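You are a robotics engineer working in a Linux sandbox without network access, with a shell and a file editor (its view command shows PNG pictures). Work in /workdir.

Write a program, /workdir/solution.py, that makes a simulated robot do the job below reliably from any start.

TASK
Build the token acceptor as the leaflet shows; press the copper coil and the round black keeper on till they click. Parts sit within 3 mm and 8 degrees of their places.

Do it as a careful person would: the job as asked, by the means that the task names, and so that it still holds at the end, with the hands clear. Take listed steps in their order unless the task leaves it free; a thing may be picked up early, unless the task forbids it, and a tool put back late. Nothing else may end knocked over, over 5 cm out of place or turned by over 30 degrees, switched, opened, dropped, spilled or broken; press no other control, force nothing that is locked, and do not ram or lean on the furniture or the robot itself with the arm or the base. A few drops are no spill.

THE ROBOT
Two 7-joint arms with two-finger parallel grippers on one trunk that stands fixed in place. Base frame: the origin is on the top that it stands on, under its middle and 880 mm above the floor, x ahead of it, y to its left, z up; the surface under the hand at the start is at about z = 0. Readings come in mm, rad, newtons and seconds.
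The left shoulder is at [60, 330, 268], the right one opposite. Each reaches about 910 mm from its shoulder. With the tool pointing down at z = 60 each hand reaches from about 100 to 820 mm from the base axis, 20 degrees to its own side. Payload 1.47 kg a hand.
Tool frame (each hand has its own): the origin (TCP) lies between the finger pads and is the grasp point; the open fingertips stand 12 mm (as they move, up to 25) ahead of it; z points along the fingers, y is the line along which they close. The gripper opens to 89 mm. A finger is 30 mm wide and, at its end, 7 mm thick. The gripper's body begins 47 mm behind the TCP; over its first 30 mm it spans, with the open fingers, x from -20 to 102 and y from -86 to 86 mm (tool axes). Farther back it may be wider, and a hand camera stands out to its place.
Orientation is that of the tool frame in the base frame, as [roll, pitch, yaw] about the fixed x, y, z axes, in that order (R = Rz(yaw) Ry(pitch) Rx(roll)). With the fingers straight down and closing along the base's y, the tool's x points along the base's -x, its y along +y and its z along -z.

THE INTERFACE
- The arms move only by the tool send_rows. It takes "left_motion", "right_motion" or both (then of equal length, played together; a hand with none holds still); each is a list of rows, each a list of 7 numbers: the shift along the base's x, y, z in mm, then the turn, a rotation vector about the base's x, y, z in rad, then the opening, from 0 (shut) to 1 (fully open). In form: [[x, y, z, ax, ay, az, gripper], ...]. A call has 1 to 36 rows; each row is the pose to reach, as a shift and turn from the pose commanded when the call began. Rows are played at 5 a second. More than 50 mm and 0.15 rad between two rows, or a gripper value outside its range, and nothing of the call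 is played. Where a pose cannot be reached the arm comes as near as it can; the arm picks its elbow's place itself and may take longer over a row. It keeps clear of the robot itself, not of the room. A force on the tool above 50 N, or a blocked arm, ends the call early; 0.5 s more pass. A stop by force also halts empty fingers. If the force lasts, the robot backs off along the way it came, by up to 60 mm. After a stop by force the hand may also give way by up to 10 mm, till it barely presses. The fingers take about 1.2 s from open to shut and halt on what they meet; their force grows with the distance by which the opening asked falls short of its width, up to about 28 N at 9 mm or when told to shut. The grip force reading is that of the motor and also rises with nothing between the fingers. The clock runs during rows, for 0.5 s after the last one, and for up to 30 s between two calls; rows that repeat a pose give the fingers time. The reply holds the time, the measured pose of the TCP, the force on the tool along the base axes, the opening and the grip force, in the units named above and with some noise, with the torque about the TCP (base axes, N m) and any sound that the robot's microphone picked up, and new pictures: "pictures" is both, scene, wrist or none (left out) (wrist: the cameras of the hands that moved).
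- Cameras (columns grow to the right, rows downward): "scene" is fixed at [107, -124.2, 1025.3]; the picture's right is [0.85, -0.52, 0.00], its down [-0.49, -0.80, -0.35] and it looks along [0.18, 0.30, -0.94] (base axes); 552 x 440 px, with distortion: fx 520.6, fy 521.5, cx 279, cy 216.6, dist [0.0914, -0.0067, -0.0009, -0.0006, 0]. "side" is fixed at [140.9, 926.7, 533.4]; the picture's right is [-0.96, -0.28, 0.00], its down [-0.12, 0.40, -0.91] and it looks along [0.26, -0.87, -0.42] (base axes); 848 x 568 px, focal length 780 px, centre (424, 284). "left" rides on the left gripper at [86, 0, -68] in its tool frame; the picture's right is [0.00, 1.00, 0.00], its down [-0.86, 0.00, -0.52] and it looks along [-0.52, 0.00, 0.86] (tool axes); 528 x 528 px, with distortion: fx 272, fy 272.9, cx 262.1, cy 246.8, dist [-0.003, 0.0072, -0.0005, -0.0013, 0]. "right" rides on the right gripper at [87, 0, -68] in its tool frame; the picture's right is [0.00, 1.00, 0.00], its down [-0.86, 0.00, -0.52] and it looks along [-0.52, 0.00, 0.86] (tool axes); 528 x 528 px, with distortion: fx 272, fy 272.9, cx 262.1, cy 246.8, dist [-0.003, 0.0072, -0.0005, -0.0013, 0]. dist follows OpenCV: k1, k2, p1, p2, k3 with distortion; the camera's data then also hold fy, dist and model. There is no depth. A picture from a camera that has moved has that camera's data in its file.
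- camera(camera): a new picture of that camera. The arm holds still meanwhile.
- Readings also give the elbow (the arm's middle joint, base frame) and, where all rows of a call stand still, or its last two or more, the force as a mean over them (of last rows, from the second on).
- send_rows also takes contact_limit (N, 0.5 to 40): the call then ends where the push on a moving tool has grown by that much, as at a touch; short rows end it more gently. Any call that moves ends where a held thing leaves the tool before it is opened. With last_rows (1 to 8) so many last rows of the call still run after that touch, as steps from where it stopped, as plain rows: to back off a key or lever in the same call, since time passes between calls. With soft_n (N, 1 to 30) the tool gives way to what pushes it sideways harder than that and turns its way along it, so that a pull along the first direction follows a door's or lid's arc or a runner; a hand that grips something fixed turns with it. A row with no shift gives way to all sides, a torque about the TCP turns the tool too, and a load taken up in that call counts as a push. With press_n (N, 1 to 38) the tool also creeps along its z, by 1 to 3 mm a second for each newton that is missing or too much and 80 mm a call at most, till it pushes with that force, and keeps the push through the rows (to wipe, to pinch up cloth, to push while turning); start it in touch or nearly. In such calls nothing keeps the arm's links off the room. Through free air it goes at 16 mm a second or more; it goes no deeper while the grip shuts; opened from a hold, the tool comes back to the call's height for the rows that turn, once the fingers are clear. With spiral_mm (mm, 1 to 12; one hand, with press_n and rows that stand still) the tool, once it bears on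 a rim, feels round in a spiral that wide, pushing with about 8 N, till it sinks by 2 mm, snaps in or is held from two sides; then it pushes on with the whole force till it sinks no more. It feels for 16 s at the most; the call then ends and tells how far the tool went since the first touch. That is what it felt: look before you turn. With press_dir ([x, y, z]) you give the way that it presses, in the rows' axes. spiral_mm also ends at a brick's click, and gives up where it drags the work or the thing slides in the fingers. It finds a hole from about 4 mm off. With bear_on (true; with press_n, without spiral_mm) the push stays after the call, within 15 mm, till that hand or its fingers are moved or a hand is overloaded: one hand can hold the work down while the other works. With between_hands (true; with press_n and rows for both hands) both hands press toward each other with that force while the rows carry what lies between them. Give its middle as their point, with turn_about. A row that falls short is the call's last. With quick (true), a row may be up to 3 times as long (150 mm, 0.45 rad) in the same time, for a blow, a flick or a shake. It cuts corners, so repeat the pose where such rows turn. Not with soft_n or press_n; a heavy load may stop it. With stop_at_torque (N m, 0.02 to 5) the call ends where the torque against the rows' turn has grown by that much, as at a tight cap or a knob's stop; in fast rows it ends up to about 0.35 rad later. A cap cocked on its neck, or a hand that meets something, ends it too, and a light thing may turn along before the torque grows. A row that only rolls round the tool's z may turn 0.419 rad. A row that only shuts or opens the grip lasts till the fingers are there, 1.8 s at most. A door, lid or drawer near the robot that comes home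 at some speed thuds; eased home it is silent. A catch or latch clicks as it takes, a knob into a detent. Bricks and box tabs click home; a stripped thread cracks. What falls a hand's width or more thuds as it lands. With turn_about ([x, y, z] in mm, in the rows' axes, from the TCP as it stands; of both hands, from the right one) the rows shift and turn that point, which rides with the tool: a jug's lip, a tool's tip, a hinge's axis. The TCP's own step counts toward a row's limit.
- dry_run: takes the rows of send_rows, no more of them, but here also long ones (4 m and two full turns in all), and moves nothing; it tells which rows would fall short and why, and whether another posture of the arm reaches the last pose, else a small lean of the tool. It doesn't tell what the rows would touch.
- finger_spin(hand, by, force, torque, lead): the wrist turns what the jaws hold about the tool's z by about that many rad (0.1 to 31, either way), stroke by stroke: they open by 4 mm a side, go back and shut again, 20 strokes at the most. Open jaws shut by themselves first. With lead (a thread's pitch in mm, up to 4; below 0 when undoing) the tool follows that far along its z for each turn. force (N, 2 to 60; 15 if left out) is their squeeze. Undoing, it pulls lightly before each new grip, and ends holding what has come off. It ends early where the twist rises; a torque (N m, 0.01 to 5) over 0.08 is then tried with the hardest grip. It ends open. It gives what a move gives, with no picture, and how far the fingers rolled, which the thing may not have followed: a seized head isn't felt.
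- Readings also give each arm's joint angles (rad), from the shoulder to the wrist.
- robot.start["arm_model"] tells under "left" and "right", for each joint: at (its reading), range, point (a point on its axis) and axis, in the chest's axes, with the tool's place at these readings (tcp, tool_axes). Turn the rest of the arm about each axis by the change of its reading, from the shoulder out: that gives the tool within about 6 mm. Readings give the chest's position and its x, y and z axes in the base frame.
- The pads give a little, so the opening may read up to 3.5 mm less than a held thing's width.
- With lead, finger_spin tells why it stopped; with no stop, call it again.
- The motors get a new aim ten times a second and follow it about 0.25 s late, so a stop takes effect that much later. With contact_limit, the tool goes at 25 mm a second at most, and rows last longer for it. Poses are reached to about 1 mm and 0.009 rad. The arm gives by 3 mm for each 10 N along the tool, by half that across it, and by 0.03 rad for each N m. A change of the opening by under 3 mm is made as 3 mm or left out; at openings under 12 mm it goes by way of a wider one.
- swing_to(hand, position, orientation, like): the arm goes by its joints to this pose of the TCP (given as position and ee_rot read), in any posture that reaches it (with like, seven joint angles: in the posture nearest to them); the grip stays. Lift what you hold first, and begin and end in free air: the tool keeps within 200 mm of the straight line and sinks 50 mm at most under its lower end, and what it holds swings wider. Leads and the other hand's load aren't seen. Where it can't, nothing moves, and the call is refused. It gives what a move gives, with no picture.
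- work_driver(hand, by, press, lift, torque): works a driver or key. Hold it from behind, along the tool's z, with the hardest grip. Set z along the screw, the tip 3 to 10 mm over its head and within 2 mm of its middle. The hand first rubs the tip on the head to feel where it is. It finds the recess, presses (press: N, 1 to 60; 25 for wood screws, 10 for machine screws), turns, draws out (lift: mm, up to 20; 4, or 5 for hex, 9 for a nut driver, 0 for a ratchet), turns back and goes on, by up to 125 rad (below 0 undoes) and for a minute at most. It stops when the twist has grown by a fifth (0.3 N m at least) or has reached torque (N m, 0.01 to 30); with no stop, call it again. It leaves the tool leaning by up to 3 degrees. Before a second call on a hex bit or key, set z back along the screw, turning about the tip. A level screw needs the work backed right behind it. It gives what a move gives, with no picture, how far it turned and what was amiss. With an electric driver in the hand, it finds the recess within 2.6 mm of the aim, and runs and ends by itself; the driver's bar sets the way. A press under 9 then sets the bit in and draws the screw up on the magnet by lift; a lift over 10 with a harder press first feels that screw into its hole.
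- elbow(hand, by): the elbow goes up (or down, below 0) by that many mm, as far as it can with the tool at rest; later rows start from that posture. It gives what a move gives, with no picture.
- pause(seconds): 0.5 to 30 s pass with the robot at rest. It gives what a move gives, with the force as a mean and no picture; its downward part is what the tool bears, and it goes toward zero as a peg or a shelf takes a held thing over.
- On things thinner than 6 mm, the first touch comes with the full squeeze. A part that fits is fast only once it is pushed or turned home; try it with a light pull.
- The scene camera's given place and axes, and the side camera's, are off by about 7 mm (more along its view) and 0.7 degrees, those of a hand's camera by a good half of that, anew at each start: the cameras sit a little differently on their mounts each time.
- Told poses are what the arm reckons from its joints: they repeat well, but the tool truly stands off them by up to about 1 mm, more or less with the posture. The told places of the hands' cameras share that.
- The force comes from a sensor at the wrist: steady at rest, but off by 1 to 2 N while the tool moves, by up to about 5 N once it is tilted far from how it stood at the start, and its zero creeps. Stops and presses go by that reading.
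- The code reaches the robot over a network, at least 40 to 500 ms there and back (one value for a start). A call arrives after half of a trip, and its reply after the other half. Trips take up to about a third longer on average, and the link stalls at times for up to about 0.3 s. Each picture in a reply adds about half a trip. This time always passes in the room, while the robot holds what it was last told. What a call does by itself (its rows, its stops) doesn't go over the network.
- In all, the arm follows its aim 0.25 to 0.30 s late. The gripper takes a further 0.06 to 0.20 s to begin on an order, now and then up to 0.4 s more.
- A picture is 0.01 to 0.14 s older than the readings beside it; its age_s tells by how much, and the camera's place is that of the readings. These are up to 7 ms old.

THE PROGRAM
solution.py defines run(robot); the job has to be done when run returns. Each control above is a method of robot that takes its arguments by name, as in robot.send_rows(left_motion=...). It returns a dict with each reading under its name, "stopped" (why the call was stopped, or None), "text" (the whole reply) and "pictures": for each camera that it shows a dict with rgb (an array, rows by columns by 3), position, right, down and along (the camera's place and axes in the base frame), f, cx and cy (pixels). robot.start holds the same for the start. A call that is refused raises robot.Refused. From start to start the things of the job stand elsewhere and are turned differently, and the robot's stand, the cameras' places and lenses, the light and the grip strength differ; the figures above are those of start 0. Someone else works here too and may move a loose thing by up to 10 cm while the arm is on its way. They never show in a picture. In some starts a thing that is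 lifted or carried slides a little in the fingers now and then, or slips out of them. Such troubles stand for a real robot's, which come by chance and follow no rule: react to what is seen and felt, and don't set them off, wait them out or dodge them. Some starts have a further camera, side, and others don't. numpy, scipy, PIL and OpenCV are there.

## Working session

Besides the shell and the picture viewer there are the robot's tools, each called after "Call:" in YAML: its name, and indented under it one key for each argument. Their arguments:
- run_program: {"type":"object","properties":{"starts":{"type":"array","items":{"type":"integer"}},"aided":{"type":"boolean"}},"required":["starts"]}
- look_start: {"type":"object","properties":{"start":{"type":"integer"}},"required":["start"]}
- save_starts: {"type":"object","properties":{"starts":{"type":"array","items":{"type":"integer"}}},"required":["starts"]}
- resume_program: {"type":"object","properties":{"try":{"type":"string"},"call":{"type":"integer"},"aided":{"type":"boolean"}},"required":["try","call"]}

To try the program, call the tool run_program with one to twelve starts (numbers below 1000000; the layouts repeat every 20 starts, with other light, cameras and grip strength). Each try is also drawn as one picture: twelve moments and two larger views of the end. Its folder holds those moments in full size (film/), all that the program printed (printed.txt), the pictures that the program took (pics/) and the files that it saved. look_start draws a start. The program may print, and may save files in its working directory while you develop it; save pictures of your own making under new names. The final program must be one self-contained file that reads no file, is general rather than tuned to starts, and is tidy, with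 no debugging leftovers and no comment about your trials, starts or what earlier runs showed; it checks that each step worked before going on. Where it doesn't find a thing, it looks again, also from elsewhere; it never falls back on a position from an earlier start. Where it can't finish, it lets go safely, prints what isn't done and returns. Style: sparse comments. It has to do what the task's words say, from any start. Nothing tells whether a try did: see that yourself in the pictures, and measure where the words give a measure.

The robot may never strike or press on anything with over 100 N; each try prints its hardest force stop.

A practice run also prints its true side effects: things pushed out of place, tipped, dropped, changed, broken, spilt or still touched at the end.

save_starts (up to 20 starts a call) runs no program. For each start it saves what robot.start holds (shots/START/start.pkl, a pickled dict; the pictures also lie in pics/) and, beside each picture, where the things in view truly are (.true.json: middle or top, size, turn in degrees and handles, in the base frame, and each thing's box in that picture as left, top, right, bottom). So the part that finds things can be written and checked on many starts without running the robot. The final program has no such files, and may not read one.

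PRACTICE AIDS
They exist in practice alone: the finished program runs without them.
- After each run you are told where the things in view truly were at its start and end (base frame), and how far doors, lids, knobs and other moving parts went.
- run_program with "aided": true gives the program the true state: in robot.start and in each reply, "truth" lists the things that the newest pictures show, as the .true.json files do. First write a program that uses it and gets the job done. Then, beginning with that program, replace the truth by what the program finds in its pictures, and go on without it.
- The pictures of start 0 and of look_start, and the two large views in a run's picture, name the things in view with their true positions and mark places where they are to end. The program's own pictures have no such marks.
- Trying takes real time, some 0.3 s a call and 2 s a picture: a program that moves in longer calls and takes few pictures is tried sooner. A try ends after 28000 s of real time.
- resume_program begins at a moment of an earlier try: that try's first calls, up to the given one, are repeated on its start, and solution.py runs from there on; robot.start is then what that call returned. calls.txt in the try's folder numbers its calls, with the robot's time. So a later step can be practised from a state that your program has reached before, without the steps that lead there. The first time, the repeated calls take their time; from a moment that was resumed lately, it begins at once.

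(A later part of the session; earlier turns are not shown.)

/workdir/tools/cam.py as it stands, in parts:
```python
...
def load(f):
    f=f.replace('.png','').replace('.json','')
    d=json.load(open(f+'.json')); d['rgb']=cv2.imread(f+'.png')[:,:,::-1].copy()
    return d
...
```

Call:
run_program:
  starts: [5]
  aided: true

```text
start 5: the program crashed; ended at 152 s after 63 calls; force stops 0; side effects: none; picture: runs/008_start5/film.png
truly, at the start (base frame, mm): token rail middle [157.0, -256.0, 16.0], turned -9.0 degrees; slug magnet middle [150.0, -165.0, 8.0], turned 62.0 degrees; weighing rocker middle [423.0, 23.0, 19.0], turned -14.0 degrees; credit switch middle [342.0, -296.0, 6.0], turned 42.0 degrees; gate plate middle [412.0, -170.0, 22.0], turned -94.0 degrees; return lever middle [349.0, -41.0, 18.0], turned -174.0 degrees; lockout coil middle [379.0, 135.0, 8.0], turned 134.0 degrees; lever keeper middle [412.0, -289.0, 8.0], turned -28.0 degrees; token acceptor chassis middle [255.0, -78.0, 49.0], turned -90.0 degrees; order card middle [445.0, -60.0, 541.0], turned -180.0 degrees; token acceptor work board middle [320.0, -80.0, 6.0], turned -90.0 degrees; counter zero key middle [492.0, -288.0, 33.0], slid to -0.0 (shut 0.0, open 3.0); token counter switch middle [485.0, -323.0, 29.0], turned to -0.0 degrees (shut 0.0, open 40.0); token counter weighing pan middle [570.0, -270.0, 85.0], slid to 0.0 (shut -2.0, open 24.0); token acceptor leaflet middle [597.0, 111.0, 133.0], turned -89.0 degrees; print key middle [502.0, -570.0, 98.0], slid to -0.0 (shut 0.0, open 3.0)
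truly, at the end (base frame, mm): token rail middle [157.0, -256.0, 16.0], turned -9.0 degrees; slug magnet middle [150.0, -165.0, 8.0], turned 62.0 degrees; weighing rocker middle [423.0, 23.0, 19.0], turned -14.0 degrees; credit switch middle [342.0, -296.0, 6.0], turned 42.0 degrees; gate plate middle [412.0, -170.0, 22.0], turned -94.0 degrees; return lever middle [349.0, -41.0, 18.0], turned -174.0 degrees; lockout coil middle [379.0, 135.0, 8.0], turned 134.0 degrees; lever keeper middle [412.0, -289.0, 8.0], turned -28.0 degrees; weighing tray middle [230.0, 620.0, 6.0], turned -90.0 degrees; wash card middle [230.0, -630.0, 1.0], turned -175.0 degrees; wash card middle [360.0, -620.0, 1.0], turned -98.0 degrees; ticket printer switch middle [460.0, -612.0, 78.0], turned to 40.0 degrees (shut 0.0, open 40.0); print key middle [502.0, -570.0, 98.0], slid to -0.0 (shut 0.0, open 3.0); sealer time dial middle [526.0, 430.0, 27.0], turned to 0.0 degrees (shut 0.0, open 180.0); token counter switch middle [485.0, -323.0, 29.0], turned to -0.0 degrees (shut 0.0, open 40.0); ticket printer lid middle [577.0, -570.0, 101.0], turned to -0.0 degrees (shut 0.0, open 100.0)
truly, parts that move: counter zero key slides from 0 (shut) to 3 (open) mm: -0 at the start, -0 to -0 on the way, -0 at the end; token counter switch turns from 0 (shut) to 40 (open) degrees: -0 at the start, -0 to -0 on the way, -0 at the end; token counter weighing pan slides from -2 (shut) to 24 (open) mm: 0 at the start, 0 to 0 on the way, 0 at the end; print key slides from 0 (shut) to 3 (open) mm: -0 at the start, -0 to -0 on the way, -0 at the end; sealer time dial turns from 0 (shut) to 180 (open) degrees: 0 at the start, 0 to 0 on the way, 0 at the end; sealer arm turns from 0 (shut) to 20 (open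) degrees: -0 at the start, -0 to -0 on the way, -0 at the end; ticket printer switch turns from 0 (shut) to 40 (open) degrees: 40 at the start, 40 to 40 on the way, 40 at the end; ticket printer lid turns from 0 (shut) to 100 (open) degrees: -0 at the start, -0 to -0 on the way, -0 at the end
weighing rocker 45 0 [-1.262, -0.447, 1.883, 2.142, 0.541, 0.93, 0.394] [ 0.5  0.2 -0.3]
weighing rocker -45 0 [-1.454, -0.279, 2.115, 2.161, 0.319, 0.855, -1.019] [0.2 0.  0.3]
lockout coil 45 0 [-1.607, 0.255, 2.147, 2.543, -0.309, 0.761, 1.012] [0.4 0.2 0.4]
lockout coil -45 0 [-1.297, 0.476, 1.852, 2.513, -0.611, 0.871, -0.319] [0.3 0.3 0.2]
slug magnet 45 0 [0.81, -1.07, 0.339, 3.107, 0.333, 1.103, -1.03] [-0.2 -0.6  0.1]
slug magnet -45 0 [0.579, -1.162, 0.611, 3.084, 0.599, 1.208, 0.33] [ 0.3 -0.2  0.1]
token rail 45 -12 [0.738, -1.124, 0.232, 3.098, 0.091, 1.33, -0.642] [-0.  -0.6 -0.1]
token rail -45 -12 [0.147, -1.114, 0.26, 3.084, 0.314, 1.372, 0.279] [ 0.3 -0.1 -0.2]
credit switch 45 0 [0.192, -0.469, -0.079, 2.84, -0.045, 0.773, -0.747] [0.  0.4 0.3]
credit switch -45 0 [-0.115, -0.483, 0.257, 2.838, 0.169, 0.782, 0.661] [0.  0.2 0.3]
gate plate 45 0 [0.271, -0.164, 0.152, 2.466, 0.038, 0.838, -0.819] [ 0.2 -0.3  0.1]
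gate plate -45 0 [0.136, -0.171, 0.286, 2.47, 0.063, 0.836, 0.737] [-0.1 -0.3 -0.3]
return lever 45 0 [0.442, -0.056, 0.346, 2.421, 0.024, 0.771, -0.799] [-0.5  0.1  0.1]
return lever -45 0 [0.351, -0.056, 0.435, 2.416, 0.028, 0.777, 0.768] [ 0.1 -0.3  0.1]
lever keeper 45 0 [0.194, -0.206, -0.077, 2.613, -0.024, 0.735, -0.763] [-0.3  0.3 -0.1]
lever keeper -45 0 [-0.019, -0.208, 0.14, 2.615, 0.038, 0.735, 0.757] [-0.2  0.  -0.1]
Traceback (most recent call last):
  File "solution.py", line 36, in run
    print(robot.camera(camera='scene')['t'])
          ~~~~~~~~~~~~~~~~~~~~~~~~~~~~^^^^^
KeyError: 't'
```

```bash
cd /workdir; sed -i '$d' solution.py; cat > tools/sheet.py <<'E'
import pickle,sys,cv2,numpy as np
D=pickle.load(open(sys.argv[1]+'/data.pkl','rb'))
ims=[cv2.resize(e['pic']['rgb'][:400,:,::-1],(330,250),interpolation=cv2.INTER_AREA) for e in D['log']]
while len(ims)%6: ims.append(ims[0]*0)
cv2.imwrite('out/a.png',np.vstack([np.hstack(ims[i:i+6]) for i in range(0,len(ims),6)]))
E
python3 tools/sheet.py runs/008_start5; ls -la runs/008_start5
```

```text
total 22604
drwxr-xr-x  4 agent agent     4096 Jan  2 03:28 .
drwxr-xr-x 10 agent agent     4096 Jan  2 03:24 ..
-rw-r--r--  1 agent agent     1188 Jan  1  1970 calls.txt
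-rw-r--r--  1 agent agent 21799286 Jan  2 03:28 data.pkl
drwxr-xr-x  2 agent agent     4096 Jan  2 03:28 film
-rw-r--r--  1 agent agent  1311575 Jan  1  1970 film.png
drwxr-xr-x  2 agent agent     4096 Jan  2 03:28 pics
-rw-r--r--  1 agent agent     1772 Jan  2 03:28 printed.txt
-rw-r--r--  1 agent agent     1749 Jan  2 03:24 solution.py
```

View /workdir/out/a.png

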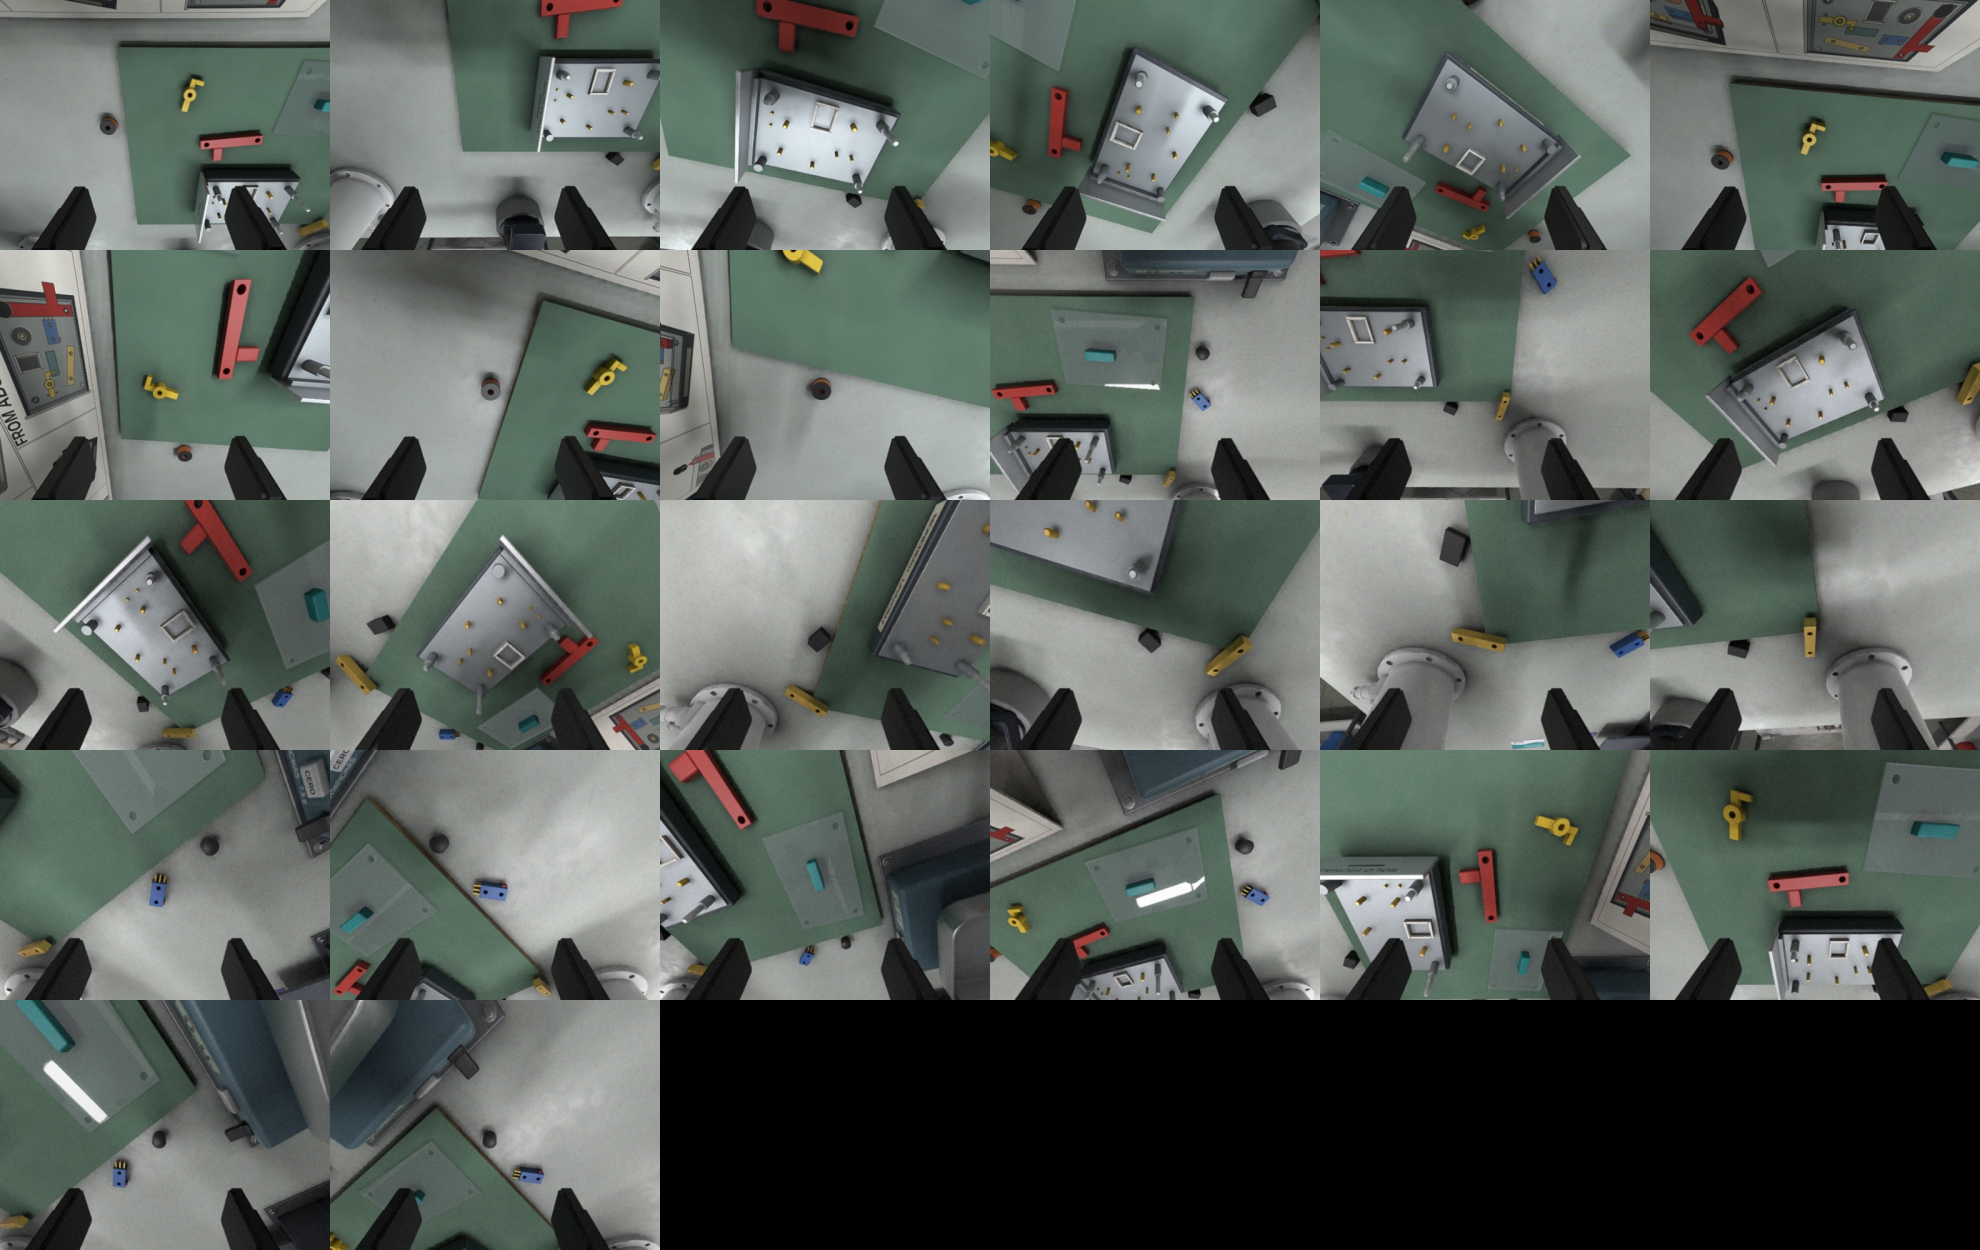

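Call:
run_program:
  starts: [0,1,2,3,4,6,7,8,9,10]
  aided: true

```text
start 0: the program ran to its end; ended at 140 s after 61 calls; force stops 0; side effects: none; picture: runs/009_start0/film.png
truly, at the start (base frame, mm): token rail middle [147.0, 31.0, 14.0], turned 153.0 degrees; slug magnet middle [145.0, -89.0, 8.0], turned -8.0 degrees; weighing rocker middle [386.0, 292.0, 7.0], turned -138.0 degrees; credit switch middle [398.0, -133.0, 6.0], turned 176.0 degrees; gate plate middle [400.0, -16.0, 22.0], turned 173.0 degrees; return lever middle [310.0, 206.0, 18.0], turned 88.0 degrees; lockout coil middle [283.0, 282.0, 8.0], turned -131.0 degrees; lever keeper middle [314.0, -112.0, 20.0], turned 55.0 degrees; order card middle [445.0, 90.0, 541.0], turned -180.0 degrees; sponge middle [467.0, -18.0, 556.0]; token acceptor chassis middle [255.0, 72.0, 49.0], turned -90.0 degrees; clothes peg jaw middle [526.0, 119.0, 549.0], turned to -0.0 degrees (shut 0.0, open 16.0); clothes peg middle [534.0, 115.0, 549.0], turned -88.0 degrees; token acceptor work board middle [320.0, 70.0, 6.0], turned -90.0 degrees; clothes peg jaw middle [551.0, 120.0, 549.0], turned to -0.0 degrees (shut 0.0, open 16.0); clothes peg middle [558.0, 116.0, 549.0], turned -93.0 degrees
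truly, at the end (base frame, mm): token rail middle [147.0, 31.0, 14.0], turned 153.0 degrees; slug magnet middle [145.0, -89.0, 8.0], turned -8.0 degrees; weighing rocker middle [386.0, 292.0, 7.0], turned -138.0 degrees; credit switch middle [398.0, -133.0, 6.0], turned 176.0 degrees; gate plate middle [400.0, -16.0, 22.0], turned 173.0 degrees; return lever middle [310.0, 206.0, 18.0], turned 88.0 degrees; lockout coil middle [283.0, 282.0, 8.0], turned -131.0 degrees; lever keeper middle [314.0, -112.0, 20.0], turned 55.0 degrees; wash card middle [230.0, -480.0, 1.0], turned -175.0 degrees; wash card middle [360.0, -470.0, 1.0], turned -98.0 degrees; ticket printer switch middle [460.0, -462.0, 78.0], turned to 40.0 degrees (shut 0.0, open 40.0); sealer time dial middle [526.0, 580.0, 27.0], turned to 0.0 degrees (shut 0.0, open 180.0); ticket printer lid middle [577.0, -420.0, 101.0], turned to -0.0 degrees (shut 0.0, open 100.0); laundry scale middle [440.0, -730.0, 47.0], turned -90.0 degrees; weighing tray middle [230.0, 770.0, 6.0], turned -90.0 degrees; cloth napkin middle [82.0, -752.0, 1.0], its own corners [[-87.0, -594.0, 1.0], [-75.0, -898.0, 3.0], [232.0, -899.0, 1.0], [221.0, -595.0, 1.0]], 100% lying open
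truly, parts that move: clothes peg jaw turns from 0 (shut) to 16 (open) degrees: -0 at the start, -0 to -0 on the way, -0 at the end; clothes peg jaw turns from 0 (shut) to 16 (open) degrees: -0 at the start, -0 to -0 on the way, -0 at the end; sealer time dial turns from 0 (shut) to 180 (open) degrees: 0 at the start, 0 to 0 on the way, 0 at the end; counter zero key slides from 0 (shut) to 3 (open) mm: -0 at the start, -0 to -0 on the way, -0 at the end; token counter switch turns from 0 (shut) to 40 (open) degrees: -0 at the start, -0 to -0 on the way, -0 at the end; token counter weighing pan slides from -2 (shut) to 24 (open) mm: 0 at the start, 0 to 0 on the way, 0 at the end; print key slides from 0 (shut) to 3 (open) mm: -0 at the start, -0 to -0 on the way, -0 at the end; ticket printer lid turns from 0 (shut) to 100 (open) degrees: -0 at the start, -0 to -0 on the way, -0 at the end
weighing rocker 45 0 [-0.134, -0.304, 0.26, 2.698, 0.112, 0.742, 0.7] [0.2 0.1 0. ]
weighing rocker -45 0 [0.133, -0.293, -0.016, 2.698, -0.007, 0.74, -0.778] [-0.2 -0.1  0. ]
token rail 45 0 [0.506, -0.525, 0.81, 2.723, 0.496, 0.866, 0.398] [-0.3  0.4  0.2]
token rail -45 0 [0.815, -0.422, 0.492, 2.738, 0.274, 0.799, -0.995] [0.2 0.1 0.1]
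lockout coil 45 0 [-0.145, -0.81, 0.422, 2.995, 0.379, 0.944, 0.497] [-0.2  0.3 -0.3]
lockout coil -45 0 [0.194, -0.764, 0.021, 3.009, 0.021, 0.895, -0.801] [-0.5  0.  -0.2]
return lever 45 0 [-0.01, -0.586, 0.506, 2.829, 0.358, 0.871, 0.51] [-0.1 -0.4 -0.2]
return lever -45 0 [0.3, -0.531, 0.176, 2.838, 0.117, 0.833, -0.874] [-0.3 -0.3  0.1]
slug magnet 45 0 [-1.08, 0.89, 2.243, 2.873, -0.763, 1.073, -0.194] [-0.3 -0.6  0.1]
slug magnet -45 0 [-1.391, 0.696, 2.562, 2.904, -0.464, 0.906, 1.141] [-0.3 -0.2  0.2]
credit switch 45 0 [-1.133, 0.644, 1.705, 2.435, -0.794, 0.979, -0.187] [-0.1 -0.2  0.3]
credit switch -45 0 [-1.361, 0.25, 1.888, 2.48, -0.346, 0.771, 1.045] [ 0.2 -0.3  0.4]
gate plate the right arm did not get there (stopped in row 20 (right hand): the arm was blocked (forearm on something outside); the commanded pose is now the measured one) 0, 1.0]]
hardest press of base, trunk or arm so far: 56 N
stops so far: 1
stopped in row 20 (right hand): the arm was blocked (forearm on something outside); the commanded pose is now the measured one
gate plate 45 0 [-0.621, 0.433, 1.445, 2.182, -0.534, 0.979, -0.344] [0. 0. 0.]
gate plate -45 0 [-0.384, 0.185, 1.159, 2.196, -0.22, 0.88, 0.949] [-0.2  0.  -0.2]
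lever keeper 45 0 [-0.07, -0.417, 0.787, 2.648, 0.401, 0.838, -1.094] [ 0.  -0.1 -0.4]
lever keeper -45 0 [-0.379, -0.618, 1.084, 2.62, 0.668, 0.962, 0.264] [-0.3  0.1 -0.1]

start 1: the program ran to its end; ended at 139 s after 63 calls; force stops 0; side effects: none; picture: runs/009_start1/film.png
truly, at the start (base frame, mm): token rail middle [219.0, 96.0, 18.0], turned -89.0 degrees; slug magnet middle [149.0, 9.0, 8.0], turned 142.0 degrees; weighing rocker middle [342.0, 115.0, 17.0], turned -62.0 degrees; credit switch middle [353.0, -295.0, 6.0], turned -12.0 degrees; gate plate middle [392.0, -164.0, 22.0], turned 107.0 degrees; return lever middle [381.0, 14.0, 18.0], turned -32.0 degrees; lockout coil middle [296.0, 136.0, 8.0], turned -82.0 degrees; lever keeper middle [265.0, -200.0, 20.0], turned 178.0 degrees; token acceptor chassis middle [255.0, -78.0, 49.0], turned -90.0 degrees; token acceptor work board middle [320.0, -80.0, 6.0], turned -90.0 degrees; order card middle [445.0, -60.0, 541.0], turned -180.0 degrees; sponge middle [454.0, -160.0, 556.0]; token acceptor leaflet middle [589.0, 107.0, 133.0], turned -90.0 degrees; counter zero key middle [492.0, -288.0, 33.0], slid to -0.0 (shut 0.0, open 3.0); token counter weighing pan middle [570.0, -270.0, 85.0], slid to 0.0 (shut -2.0, open 24.0); token counter switch middle [485.0, -323.0, 29.0], turned to -0.0 degrees (shut 0.0, open 40.0)
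truly, at the end (base frame, mm): token rail middle [219.0, 96.0, 18.0], turned -89.0 degrees; slug magnet middle [149.0, 9.0, 8.0], turned 142.0 degrees; weighing rocker middle [342.0, 115.0, 17.0], turned -62.0 degrees; credit switch middle [353.0, -295.0, 6.0], turned -12.0 degrees; gate plate middle [392.0, -164.0, 22.0], turned 107.0 degrees; return lever middle [381.0, 14.0, 18.0], turned -32.0 degrees; lockout coil middle [296.0, 136.0, 8.0], turned -82.0 degrees; lever keeper middle [265.0, -200.0, 20.0], turned 178.0 degrees; weighing tray middle [230.0, 620.0, 6.0], turned -90.0 degrees; wash card middle [230.0, -630.0, 1.0], turned -175.0 degrees; wash card middle [360.0, -620.0, 1.0], turned -98.0 degrees; ticket printer switch middle [460.0, -612.0, 78.0], turned to 40.0 degrees (shut 0.0, open 40.0); print key middle [502.0, -570.0, 98.0], slid to -0.0 (shut 0.0, open 3.0); sealer time dial middle [526.0, 430.0, 27.0], turned to 0.0 degrees (shut 0.0, open 180.0); token counter switch middle [485.0, -323.0, 29.0], turned to -0.0 degrees (shut 0.0, open 40.0); ticket printer lid middle [577.0, -570.0, 101.0], turned to -0.0 degrees (shut 0.0, open 100.0)
truly, parts that move: counter zero key slides from 0 (shut) to 3 (open) mm: -0 at the start, -0 to -0 on the way, -0 at the end; token counter weighing pan slides from -2 (shut) to 24 (open) mm: 0 at the start, 0 to 0 on the way, 0 at the end; token counter switch turns from 0 (shut) to 40 (open) degrees: -0 at the start, -0 to -0 on the way, -0 at the end; sealer time dial turns from 0 (shut) to 180 (open) degrees: 0 at the start, 0 to 0 on the way, 0 at the end; sealer arm turns from 0 (shut) to 20 (open) degrees: -0 at the start, -0 to -0 on the way, -0 at the end; print key slides from 0 (shut) to 3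 (open) mm: -0 at the start, -0 to -0 on the way, -0 at the end; ticket printer switch turns from 0 (shut) to 40 (open) degrees: 40 at the start, 40 to 40 on the way, 40 at the end; ticket printer lid turns from 0 (shut) to 100 (open) degrees: -0 at the start, -0 to -0 on the way, -0 at the end
slug magnet 45 0 [-1.274, 0.335, 2.557, 2.681, -0.269, 0.761, 0.991] [-0.3  0.5  0.2]
slug magnet -45 0 [-0.972, 0.429, 2.248, 2.665, -0.463, 0.812, -0.429] [ 0.2 -0.1  0.3]
weighing rocker 45 0 [-1.681, 0.326, 2.325, 2.594, -0.328, 0.801, 1.033] [-0.1  0.3  0.2]
weighing rocker -45 0 [-1.356, 0.504, 2.012, 2.571, -0.595, 0.897, -0.325] [-0.1 -0.1 -0.3]
token rail 45 0 [-1.656, 0.581, 2.599, 2.817, -0.379, 0.873, 1.079] [-0.3 -0.1  0.2]
token rail -45 0 [-1.344, 0.73, 2.285, 2.789, -0.648, 0.99, -0.276] [ 0.2  0.1 -0.1]
lockout coil 45 0 [-1.785, 0.487, 2.438, 2.754, -0.426, 0.819, 1.112] [ 0.  -0.3 -0.1]
lockout coil -45 0 [-1.473, 0.675, 2.126, 2.726, -0.71, 0.951, -0.239] [ 0.3  0.2 -0.2]
return lever 45 0 [-1.344, -0.148, 2.107, 2.264, 0.182, 0.808, 0.649] [ 0.1 -0.3  0.1]
return lever -45 0 [-1.424, -0.131, 2.189, 2.265, 0.148, 0.805, -0.895] [-0.1  0.2  0. ]
credit switch 45 0 [-0.188, -0.443, 0.332, 2.803, 0.202, 0.773, -0.941] [-0.2  0.3  0.4]
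credit switch -45 0 [-0.51, -0.522, 0.672, 2.791, 0.436, 0.822, 0.452] [0.  0.  0.3]
gate plate 45 0 [-0.098, -0.25, 0.555, 2.513, 0.171, 0.852, -0.922] [0.5 0.  0. ]
gate plate -45 0 [-0.342, -0.304, 0.792, 2.512, 0.281, 0.867, 0.565] [ 0.3 -0.3 -0.2]
lever keeper 45 0 [0.23, -0.754, 0.375, 2.937, 0.311, 0.946, -1.021] [-0.5 -0.4  0.2]
lever keeper -45 0 [-0.096, -0.878, 0.716, 2.906, 0.613, 1.066, 0.3] [-0.1  0.2  0.1]

start 2: the program ran to its end; ended at 140 s after 63 calls; force stops 0; side effects: none; picture: runs/009_start2/film.png
truly, at the start (base frame, mm): token rail middle [154.0, -224.0, 14.0], turned -129.0 degrees; slug magnet middle [173.0, -159.0, 20.0], turned -76.0 degrees; weighing rocker middle [327.0, 132.0, 10.0], turned 136.0 degrees; credit switch middle [295.0, -292.0, 6.0], turned 129.0 degrees; gate plate middle [412.0, -170.0, 22.0], turned -94.0 degrees; return lever middle [407.0, 113.0, 17.0], turned -25.0 degrees; lockout coil middle [254.0, 101.0, 20.0], turned 165.0 degrees; lever keeper middle [335.0, -172.0, 20.0], turned 11.0 degrees; token acceptor chassis middle [255.0, -78.0, 49.0], turned -90.0 degrees; token counter weighing pan middle [570.0, -270.0, 85.0], slid to 0.0 (shut -2.0, open 24.0); counter zero key middle [492.0, -288.0, 33.0], slid to -0.0 (shut 0.0, open 3.0); token acceptor work board middle [320.0, -80.0, 6.0], turned -90.0 degrees; token counter switch middle [485.0, -323.0, 29.0], turned to -0.0 degrees (shut 0.0, open 40.0); token acceptor leaflet middle [598.0, 97.0, 133.0], turned -90.0 degrees
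truly, at the end (base frame, mm): token rail middle [154.0, -224.0, 14.0], turned -129.0 degrees; slug magnet middle [173.0, -159.0, 20.0], turned -76.0 degrees; weighing rocker middle [327.0, 132.0, 10.0], turned 136.0 degrees; credit switch middle [295.0, -292.0, 6.0], turned 129.0 degrees; gate plate middle [412.0, -170.0, 22.0], turned -94.0 degrees; return lever middle [407.0, 113.0, 17.0], turned -25.0 degrees; lockout coil middle [254.0, 101.0, 20.0], turned 165.0 degrees; lever keeper middle [335.0, -172.0, 20.0], turned 11.0 degrees; weighing tray middle [230.0, 620.0, 6.0], turned -90.0 degrees; wash card middle [230.0, -630.0, 1.0], turned -175.0 degrees; wash card middle [360.0, -620.0, 1.0], turned -98.0 degrees; print key middle [502.0, -570.0, 98.0], slid to -0.0 (shut 0.0, open 3.0); sealer time dial middle [526.0, 430.0, 27.0], turned to -0.0 degrees (shut 0.0, open 180.0); token counter switch middle [485.0, -323.0, 29.0], turned to -0.0 degrees (shut 0.0, open 40.0); counter zero key middle [492.0, -288.0, 33.0], slid to -0.0 (shut 0.0, open 3.0); ticket printer lid middle [577.0, -570.0, 101.0], turned to -0.0 degrees (shut 0.0, open 100.0)
truly, parts that move: token counter weighing pan slides from -2 (shut) to 24 (open) mm: 0 at the start, 0 to 0 on the way, 0 at the end; counter zero key slides from 0 (shut) to 3 (open) mm: -0 at the start, -0 to -0 on the way, -0 at the end; token counter switch turns from 0 (shut) to 40 (open) degrees: -0 at the start, -0 to -0 on the way, -0 at the end; sealer time dial turns from 0 (shut) to 180 (open) degrees: -0 at the start, -0 to -0 on the way, -0 at the end; sealer arm turns from 0 (shut) to 20 (open) degrees: -0 at the start, -0 to -0 on the way, -0 at the end; print key slides from 0 (shut) to 3 (open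) mm: -0 at the start, -0 to -0 on the way, -0 at the end; ticket printer switch turns from 0 (shut) to 40 (open) degrees: 40 at the start, 40 to 40 on the way, 40 at the end; ticket printer lid turns from 0 (shut) to 100 (open) degrees: -0 at the start, -0 to -0 on the way, -0 at the end
weighing rocker 45 0 [-1.747, 0.396, 2.365, 2.672, -0.387, 0.798, 1.08] [-0.3  0.   0.5]
weighing rocker -45 0 [-1.443, 0.572, 2.066, 2.646, -0.649, 0.904, -0.286] [-0.2  0.   0.2]
lockout coil 45 0 [-1.702, 0.522, 2.545, 2.763, -0.379, 0.855, 1.079] [-0.1  0.  -0.1]
lockout coil -45 0 [-1.384, 0.677, 2.232, 2.735, -0.641, 0.97, -0.283] [-0.2 -0.2  0.1]
return lever 45 0 [-1.573, 0.082, 2.133, 2.41, -0.099, 0.78, 0.855] [0.6 0.2 0.2]
return lever -45 0 [-1.281, 0.175, 1.848, 2.414, -0.239, 0.789, -0.602] [-0.2  0.   0.3]
slug magnet 45 0 [0.724, -0.965, 0.311, 3.037, 0.291, 1.066, -1.011] [-0.4 -0.1 -0.3]
slug magnet -45 0 [0.391, -1.107, 0.672, 3.007, 0.634, 1.213, 0.276] [-0.3  0.2 -0.3]
token rail 45 -12 [0.74, -1.019, 0.412, 3.051, 0.229, 1.246, -0.782] [ 0.3 -0.2 -0. ]
token rail -45 -12 [0.19, -1.021, 0.452, 3.03, 0.466, 1.332, 0.168] [-0.1 -0.1 -0.2]
credit switch 45 0 [0.115, -0.691, 0.052, 2.976, 0.044, 0.86, -0.815] [0.3 0.  0. ]
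credit switch -45 0 [-0.204, -0.745, 0.429, 2.969, 0.367, 0.906, 0.511] [0.  0.2 0.1]
gate plate 45 0 [0.091, -0.168, 0.332, 2.463, 0.075, 0.841, -0.843] [ 0.6  0.4 -0.1]
gate plate -45 0 [-0.042, -0.18, 0.463, 2.463, 0.106, 0.845, 0.703] [-0.3  0.4  0.2]
lever keeper 45 0 [0.264, -0.386, 0.267, 2.721, 0.138, 0.798, -0.892] [-0.5  0.  -0.1]
lever keeper -45 0 [-0.033, -0.436, 0.571, 2.714, 0.318, 0.824, 0.539] [-0.2  0.  -0.1]

start 3: the program ran to its end; ended at 151 s after 62 calls; force stops 0; side effects: none; picture: runs/009_start3/film.png
truly, at the start (base frame, mm): token rail middle [237.0, -221.0, 18.0], turned 102.0 degrees; slug magnet middle [263.0, -291.0, 8.0], turned 27.0 degrees; weighing rocker middle [351.0, -65.0, 19.0], turned -115.0 degrees; credit switch middle [359.0, -287.0, 11.0], turned -120.0 degrees; gate plate middle [412.0, -170.0, 22.0], turned -94.0 degrees; return lever middle [386.0, 65.0, 18.0], turned 138.0 degrees; lockout coil middle [386.0, 157.0, 8.0], turned 151.0 degrees; lever keeper middle [288.0, -250.0, 20.0], turned 175.0 degrees; token acceptor chassis middle [255.0, -78.0, 49.0], turned -90.0 degrees; counter zero key middle [492.0, -288.0, 33.0], slid to -0.0 (shut 0.0, open 3.0); token counter switch middle [485.0, -323.0, 29.0], turned to -0.0 degrees (shut 0.0, open 40.0); token acceptor work board middle [320.0, -80.0, 6.0], turned -90.0 degrees; order card middle [445.0, -60.0, 541.0], turned -180.0 degrees; token counter weighing pan middle [570.0, -270.0, 85.0], slid to 0.0 (shut -2.0, open 24.0); sponge middle [468.0, -193.0, 556.0]; token acceptor leaflet middle [590.0, 90.0, 133.0], turned -90.0 degrees
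truly, at the end (base frame, mm): token rail middle [237.0, -221.0, 18.0], turned 102.0 degrees; slug magnet middle [263.0, -291.0, 8.0], turned 27.0 degrees; weighing rocker middle [351.0, -65.0, 19.0], turned -115.0 degrees; credit switch middle [359.0, -287.0, 11.0], turned -120.0 degrees; gate plate middle [412.0, -170.0, 22.0], turned -94.0 degrees; return lever middle [386.0, 65.0, 18.0], turned 138.0 degrees; lockout coil middle [386.0, 157.0, 8.0], turned 151.0 degrees; lever keeper middle [288.0, -250.0, 20.0], turned 175.0 degrees; weighing tray middle [230.0, 620.0, 6.0], turned -90.0 degrees; wash card middle [230.0, -630.0, 1.0], turned -175.0 degrees; wash card middle [360.0, -620.0, 1.0], turned -98.0 degrees; ticket printer switch middle [460.0, -612.0, 78.0], turned to 40.0 degrees (shut 0.0, open 40.0); print key middle [502.0, -570.0, 98.0], slid to -0.0 (shut 0.0, open 3.0); sealer time dial middle [526.0, 430.0, 27.0], turned to -0.0 degrees (shut 0.0, open 180.0); token counter switch middle [485.0, -323.0, 29.0], turned to -0.0 degrees (shut 0.0, open 40.0); counter zero key middle [492.0, -288.0, 33.0], slid to -0.0 (shut 0.0, open 3.0)
truly, parts that move: counter zero key slides from 0 (shut) to 3 (open) mm: -0 at the start, -0 to -0 on the way, -0 at the end; token counter switch turns from 0 (shut) to 40 (open) degrees: -0 at the start, -0 to -0 on the way, -0 at the end; token counter weighing pan slides from -2 (shut) to 24 (open) mm: 0 at the start, 0 to 0 on the way, 0 at the end; sealer time dial turns from 0 (shut) to 180 (open) degrees: -0 at the start, -0 to -0 on the way, -0 at the end; sealer arm turns from 0 (shut) to 20 (open) degrees: -0 at the start, -0 to -0 on the way, -0 at the end; print key slides from 0 (shut) to 3 (open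) mm: -0 at the start, -0 to -0 on the way, -0 at the end; ticket printer switch turns from 0 (shut) to 40 (open) degrees: 40 at the start, 40 to 40 on the way, 40 at the end
lockout coil 45 0 [-1.737, 0.253, 2.215, 2.555, -0.293, 0.761, 1.007] [0.3 0.3 0.2]
lockout coil -45 0 [-1.431, 0.445, 1.918, 2.539, -0.567, 0.846, -0.354] [-0.8  0.3  0.2]
return lever 45 0 [-1.412, 0.024, 2.096, 2.372, -0.031, 0.784, 0.808] [ 0.4 -0.3  0. ]
return lever -45 0 [-1.234, 0.051, 1.92, 2.377, -0.066, 0.78, -0.733] [-0.2 -0.2  0.5]
slug magnet 45 0 [0.129, -0.901, 0.08, 3.067, 0.072, 0.974, -0.836] [-0.6 -0.3 -0.2]
slug magnet -45 0 [-0.188, -0.955, 0.468, 3.046, 0.436, 1.044, 0.463] [ 0.2 -0.1  0.1]
weighing rocker 45 0 [0.218, -0.115, 0.518, 2.468, 0.082, 0.775, -0.85] [ 0.2 -0.1  0. ]
weighing rocker -45 0 [0.012, -0.133, 0.724, 2.466, 0.124, 0.778, 0.688] [-0.2 -0.1 -0.2]
token rail 45 0 [0.422, -0.918, 0.161, 3.04, 0.147, 1.019, -0.894] [0.  0.2 0.1]
token rail -45 0 [0.077, -1.012, 0.546, 3.018, 0.511, 1.121, 0.384] [ 0.1 -0.7 -0.3]
credit switch 45 0 [0.03, -0.407, 0.119, 2.777, 0.072, 0.773, -0.836] [-0.2  0.2 -0.3]
credit switch -45 0 [-0.278, -0.445, 0.443, 2.773, 0.264, 0.792, 0.583] [ 0.  -0.3  0.1]
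gate plate 45 0 [0.091, -0.175, 0.332, 2.47, 0.077, 0.834, -0.841] [ 0.1 -0.1 -0.1]
gate plate -45 0 [-0.045, -0.182, 0.468, 2.466, 0.105, 0.84, 0.707] [ 0.   0.3 -0.3]
lever keeper 45 0 [0.232, -0.719, 0.122, 2.944, 0.098, 0.916, -0.859] [-0.3 -0.1  0.3]
lever keeper -45 0 [-0.098, -0.782, 0.482, 2.929, 0.403, 0.977, 0.469] [-0.1 -0.1  0.7]

start 4: the program ran to its end; ended at 138 s after 62 calls; force stops 0; side effects: none; picture: runs/009_start4/film.png
truly, at the start (base frame, mm): token rail middle [141.0, 18.0, 12.0], turned 136.0 degrees; slug magnet middle [265.0, -263.0, 20.0], turned -142.0 degrees; weighing rocker middle [394.0, 144.0, 7.0], turned 87.0 degrees; credit switch middle [300.0, -217.0, 18.0], turned 9.0 degrees; gate plate middle [412.0, -170.0, 22.0], turned -94.0 degrees; return lever middle [417.0, -68.0, 18.0], turned 90.0 degrees; lockout coil middle [321.0, 160.0, 8.0], turned 135.0 degrees; lever keeper middle [357.0, -298.0, 8.0], turned -122.0 degrees; order card middle [445.0, -60.0, 541.0], turned -180.0 degrees; sponge middle [450.0, -181.0, 556.0]; token acceptor chassis middle [255.0, -78.0, 49.0], turned -90.0 degrees; ink pad middle [587.0, -174.0, 548.0], turned -90.0 degrees; token acceptor work board middle [320.0, -80.0, 6.0], turned -90.0 degrees; token acceptor leaflet middle [590.0, 90.0, 133.0], turned -90.0 degrees; peg tray middle [600.0, -35.0, 555.0], turned -90.0 degrees; bag of socks middle [554.0, 115.0, 548.0]
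truly, at the end (base frame, mm): token rail middle [141.0, 18.0, 12.0], turned 136.0 degrees; slug magnet middle [265.0, -263.0, 20.0], turned -142.0 degrees; weighing rocker middle [394.0, 144.0, 7.0], turned 87.0 degrees; credit switch middle [300.0, -217.0, 18.0], turned 9.0 degrees; gate plate middle [412.0, -170.0, 22.0], turned -94.0 degrees; return lever middle [417.0, -68.0, 18.0], turned 90.0 degrees; lockout coil middle [321.0, 160.0, 8.0], turned 135.0 degrees; lever keeper middle [357.0, -298.0, 8.0], turned -122.0 degrees; weighing tray middle [230.0, 620.0, 6.0], turned -90.0 degrees; wash card middle [230.0, -630.0, 1.0], turned -175.0 degrees; wash card middle [360.0, -620.0, 1.0], turned -98.0 degrees; ticket printer switch middle [460.0, -612.0, 78.0], turned to 40.0 degrees (shut 0.0, open 40.0); print key middle [502.0, -570.0, 98.0], slid to -0.0 (shut 0.0, open 3.0); sealer time dial middle [526.0, 430.0, 27.0], turned to -0.0 degrees (shut 0.0, open 180.0); token counter switch middle [485.0, -323.0, 29.0], turned to -0.0 degrees (shut 0.0, open 40.0); counter zero key middle [492.0, -288.0, 33.0], slid to -0.0 (shut 0.0, open 3.0)
truly, parts that move: sealer time dial turns from 0 (shut) to 180 (open) degrees: -0 at the start, -0 to -0 on the way, -0 at the end; sealer arm turns from 0 (shut) to 20 (open) degrees: -0 at the start, -0 to -0 on the way, -0 at the end; counter zero key slides from 0 (shut) to 3 (open) mm: -0 at the start, -0 to -0 on the way, -0 at the end; token counter switch turns from 0 (shut) to 40 (open) degrees: -0 at the start, -0 to -0 on the way, -0 at the end; token counter weighing pan slides from -2 (shut) to 24 (open) mm: 0 at the start, 0 to 0 on the way, 0 at the end; print key slides from 0 (shut) to 3 (open) mm: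 -0 at the start, -0 to -0 on the way, -0 at the end; ticket printer switch turns from 0 (shut) to 40 (open) degrees: 40 at the start, 40 to 40 on the way, 40 at the end
weighing rocker 45 0 [-1.682, 0.19, 2.187, 2.515, -0.227, 0.752, 0.956] [0.  0.4 0.4]
weighing rocker -45 0 [-1.349, 0.375, 1.859, 2.499, -0.501, 0.82, -0.403] [-0.2  0.3  0.3]
token rail 45 0 [-1.323, 0.377, 2.62, 2.709, -0.265, 0.778, 0.988] [ 0.2 -0.1 -0.3]
token rail -45 0 [-1.009, 0.473, 2.302, 2.691, -0.476, 0.838, -0.417] [ 0.  -0.2 -0.3]
lockout coil 45 0 [-1.869, 0.469, 2.414, 2.735, -0.426, 0.817, 1.112] [0.1 0.6 0.3]
lockout coil -45 0 [-1.552, 0.668, 2.1, 2.709, -0.719, 0.946, -0.232] [-0.2 -0.1 -0.2]
slug magnet 45 0 [0.024, -0.904, 0.335, 3.011, 0.311, 1.028, -1.033] [0.  0.  0.2]
slug magnet -45 0 [-0.312, -1.052, 0.696, 2.978, 0.644, 1.18, 0.272] [-0.3 -0.2  0.4]
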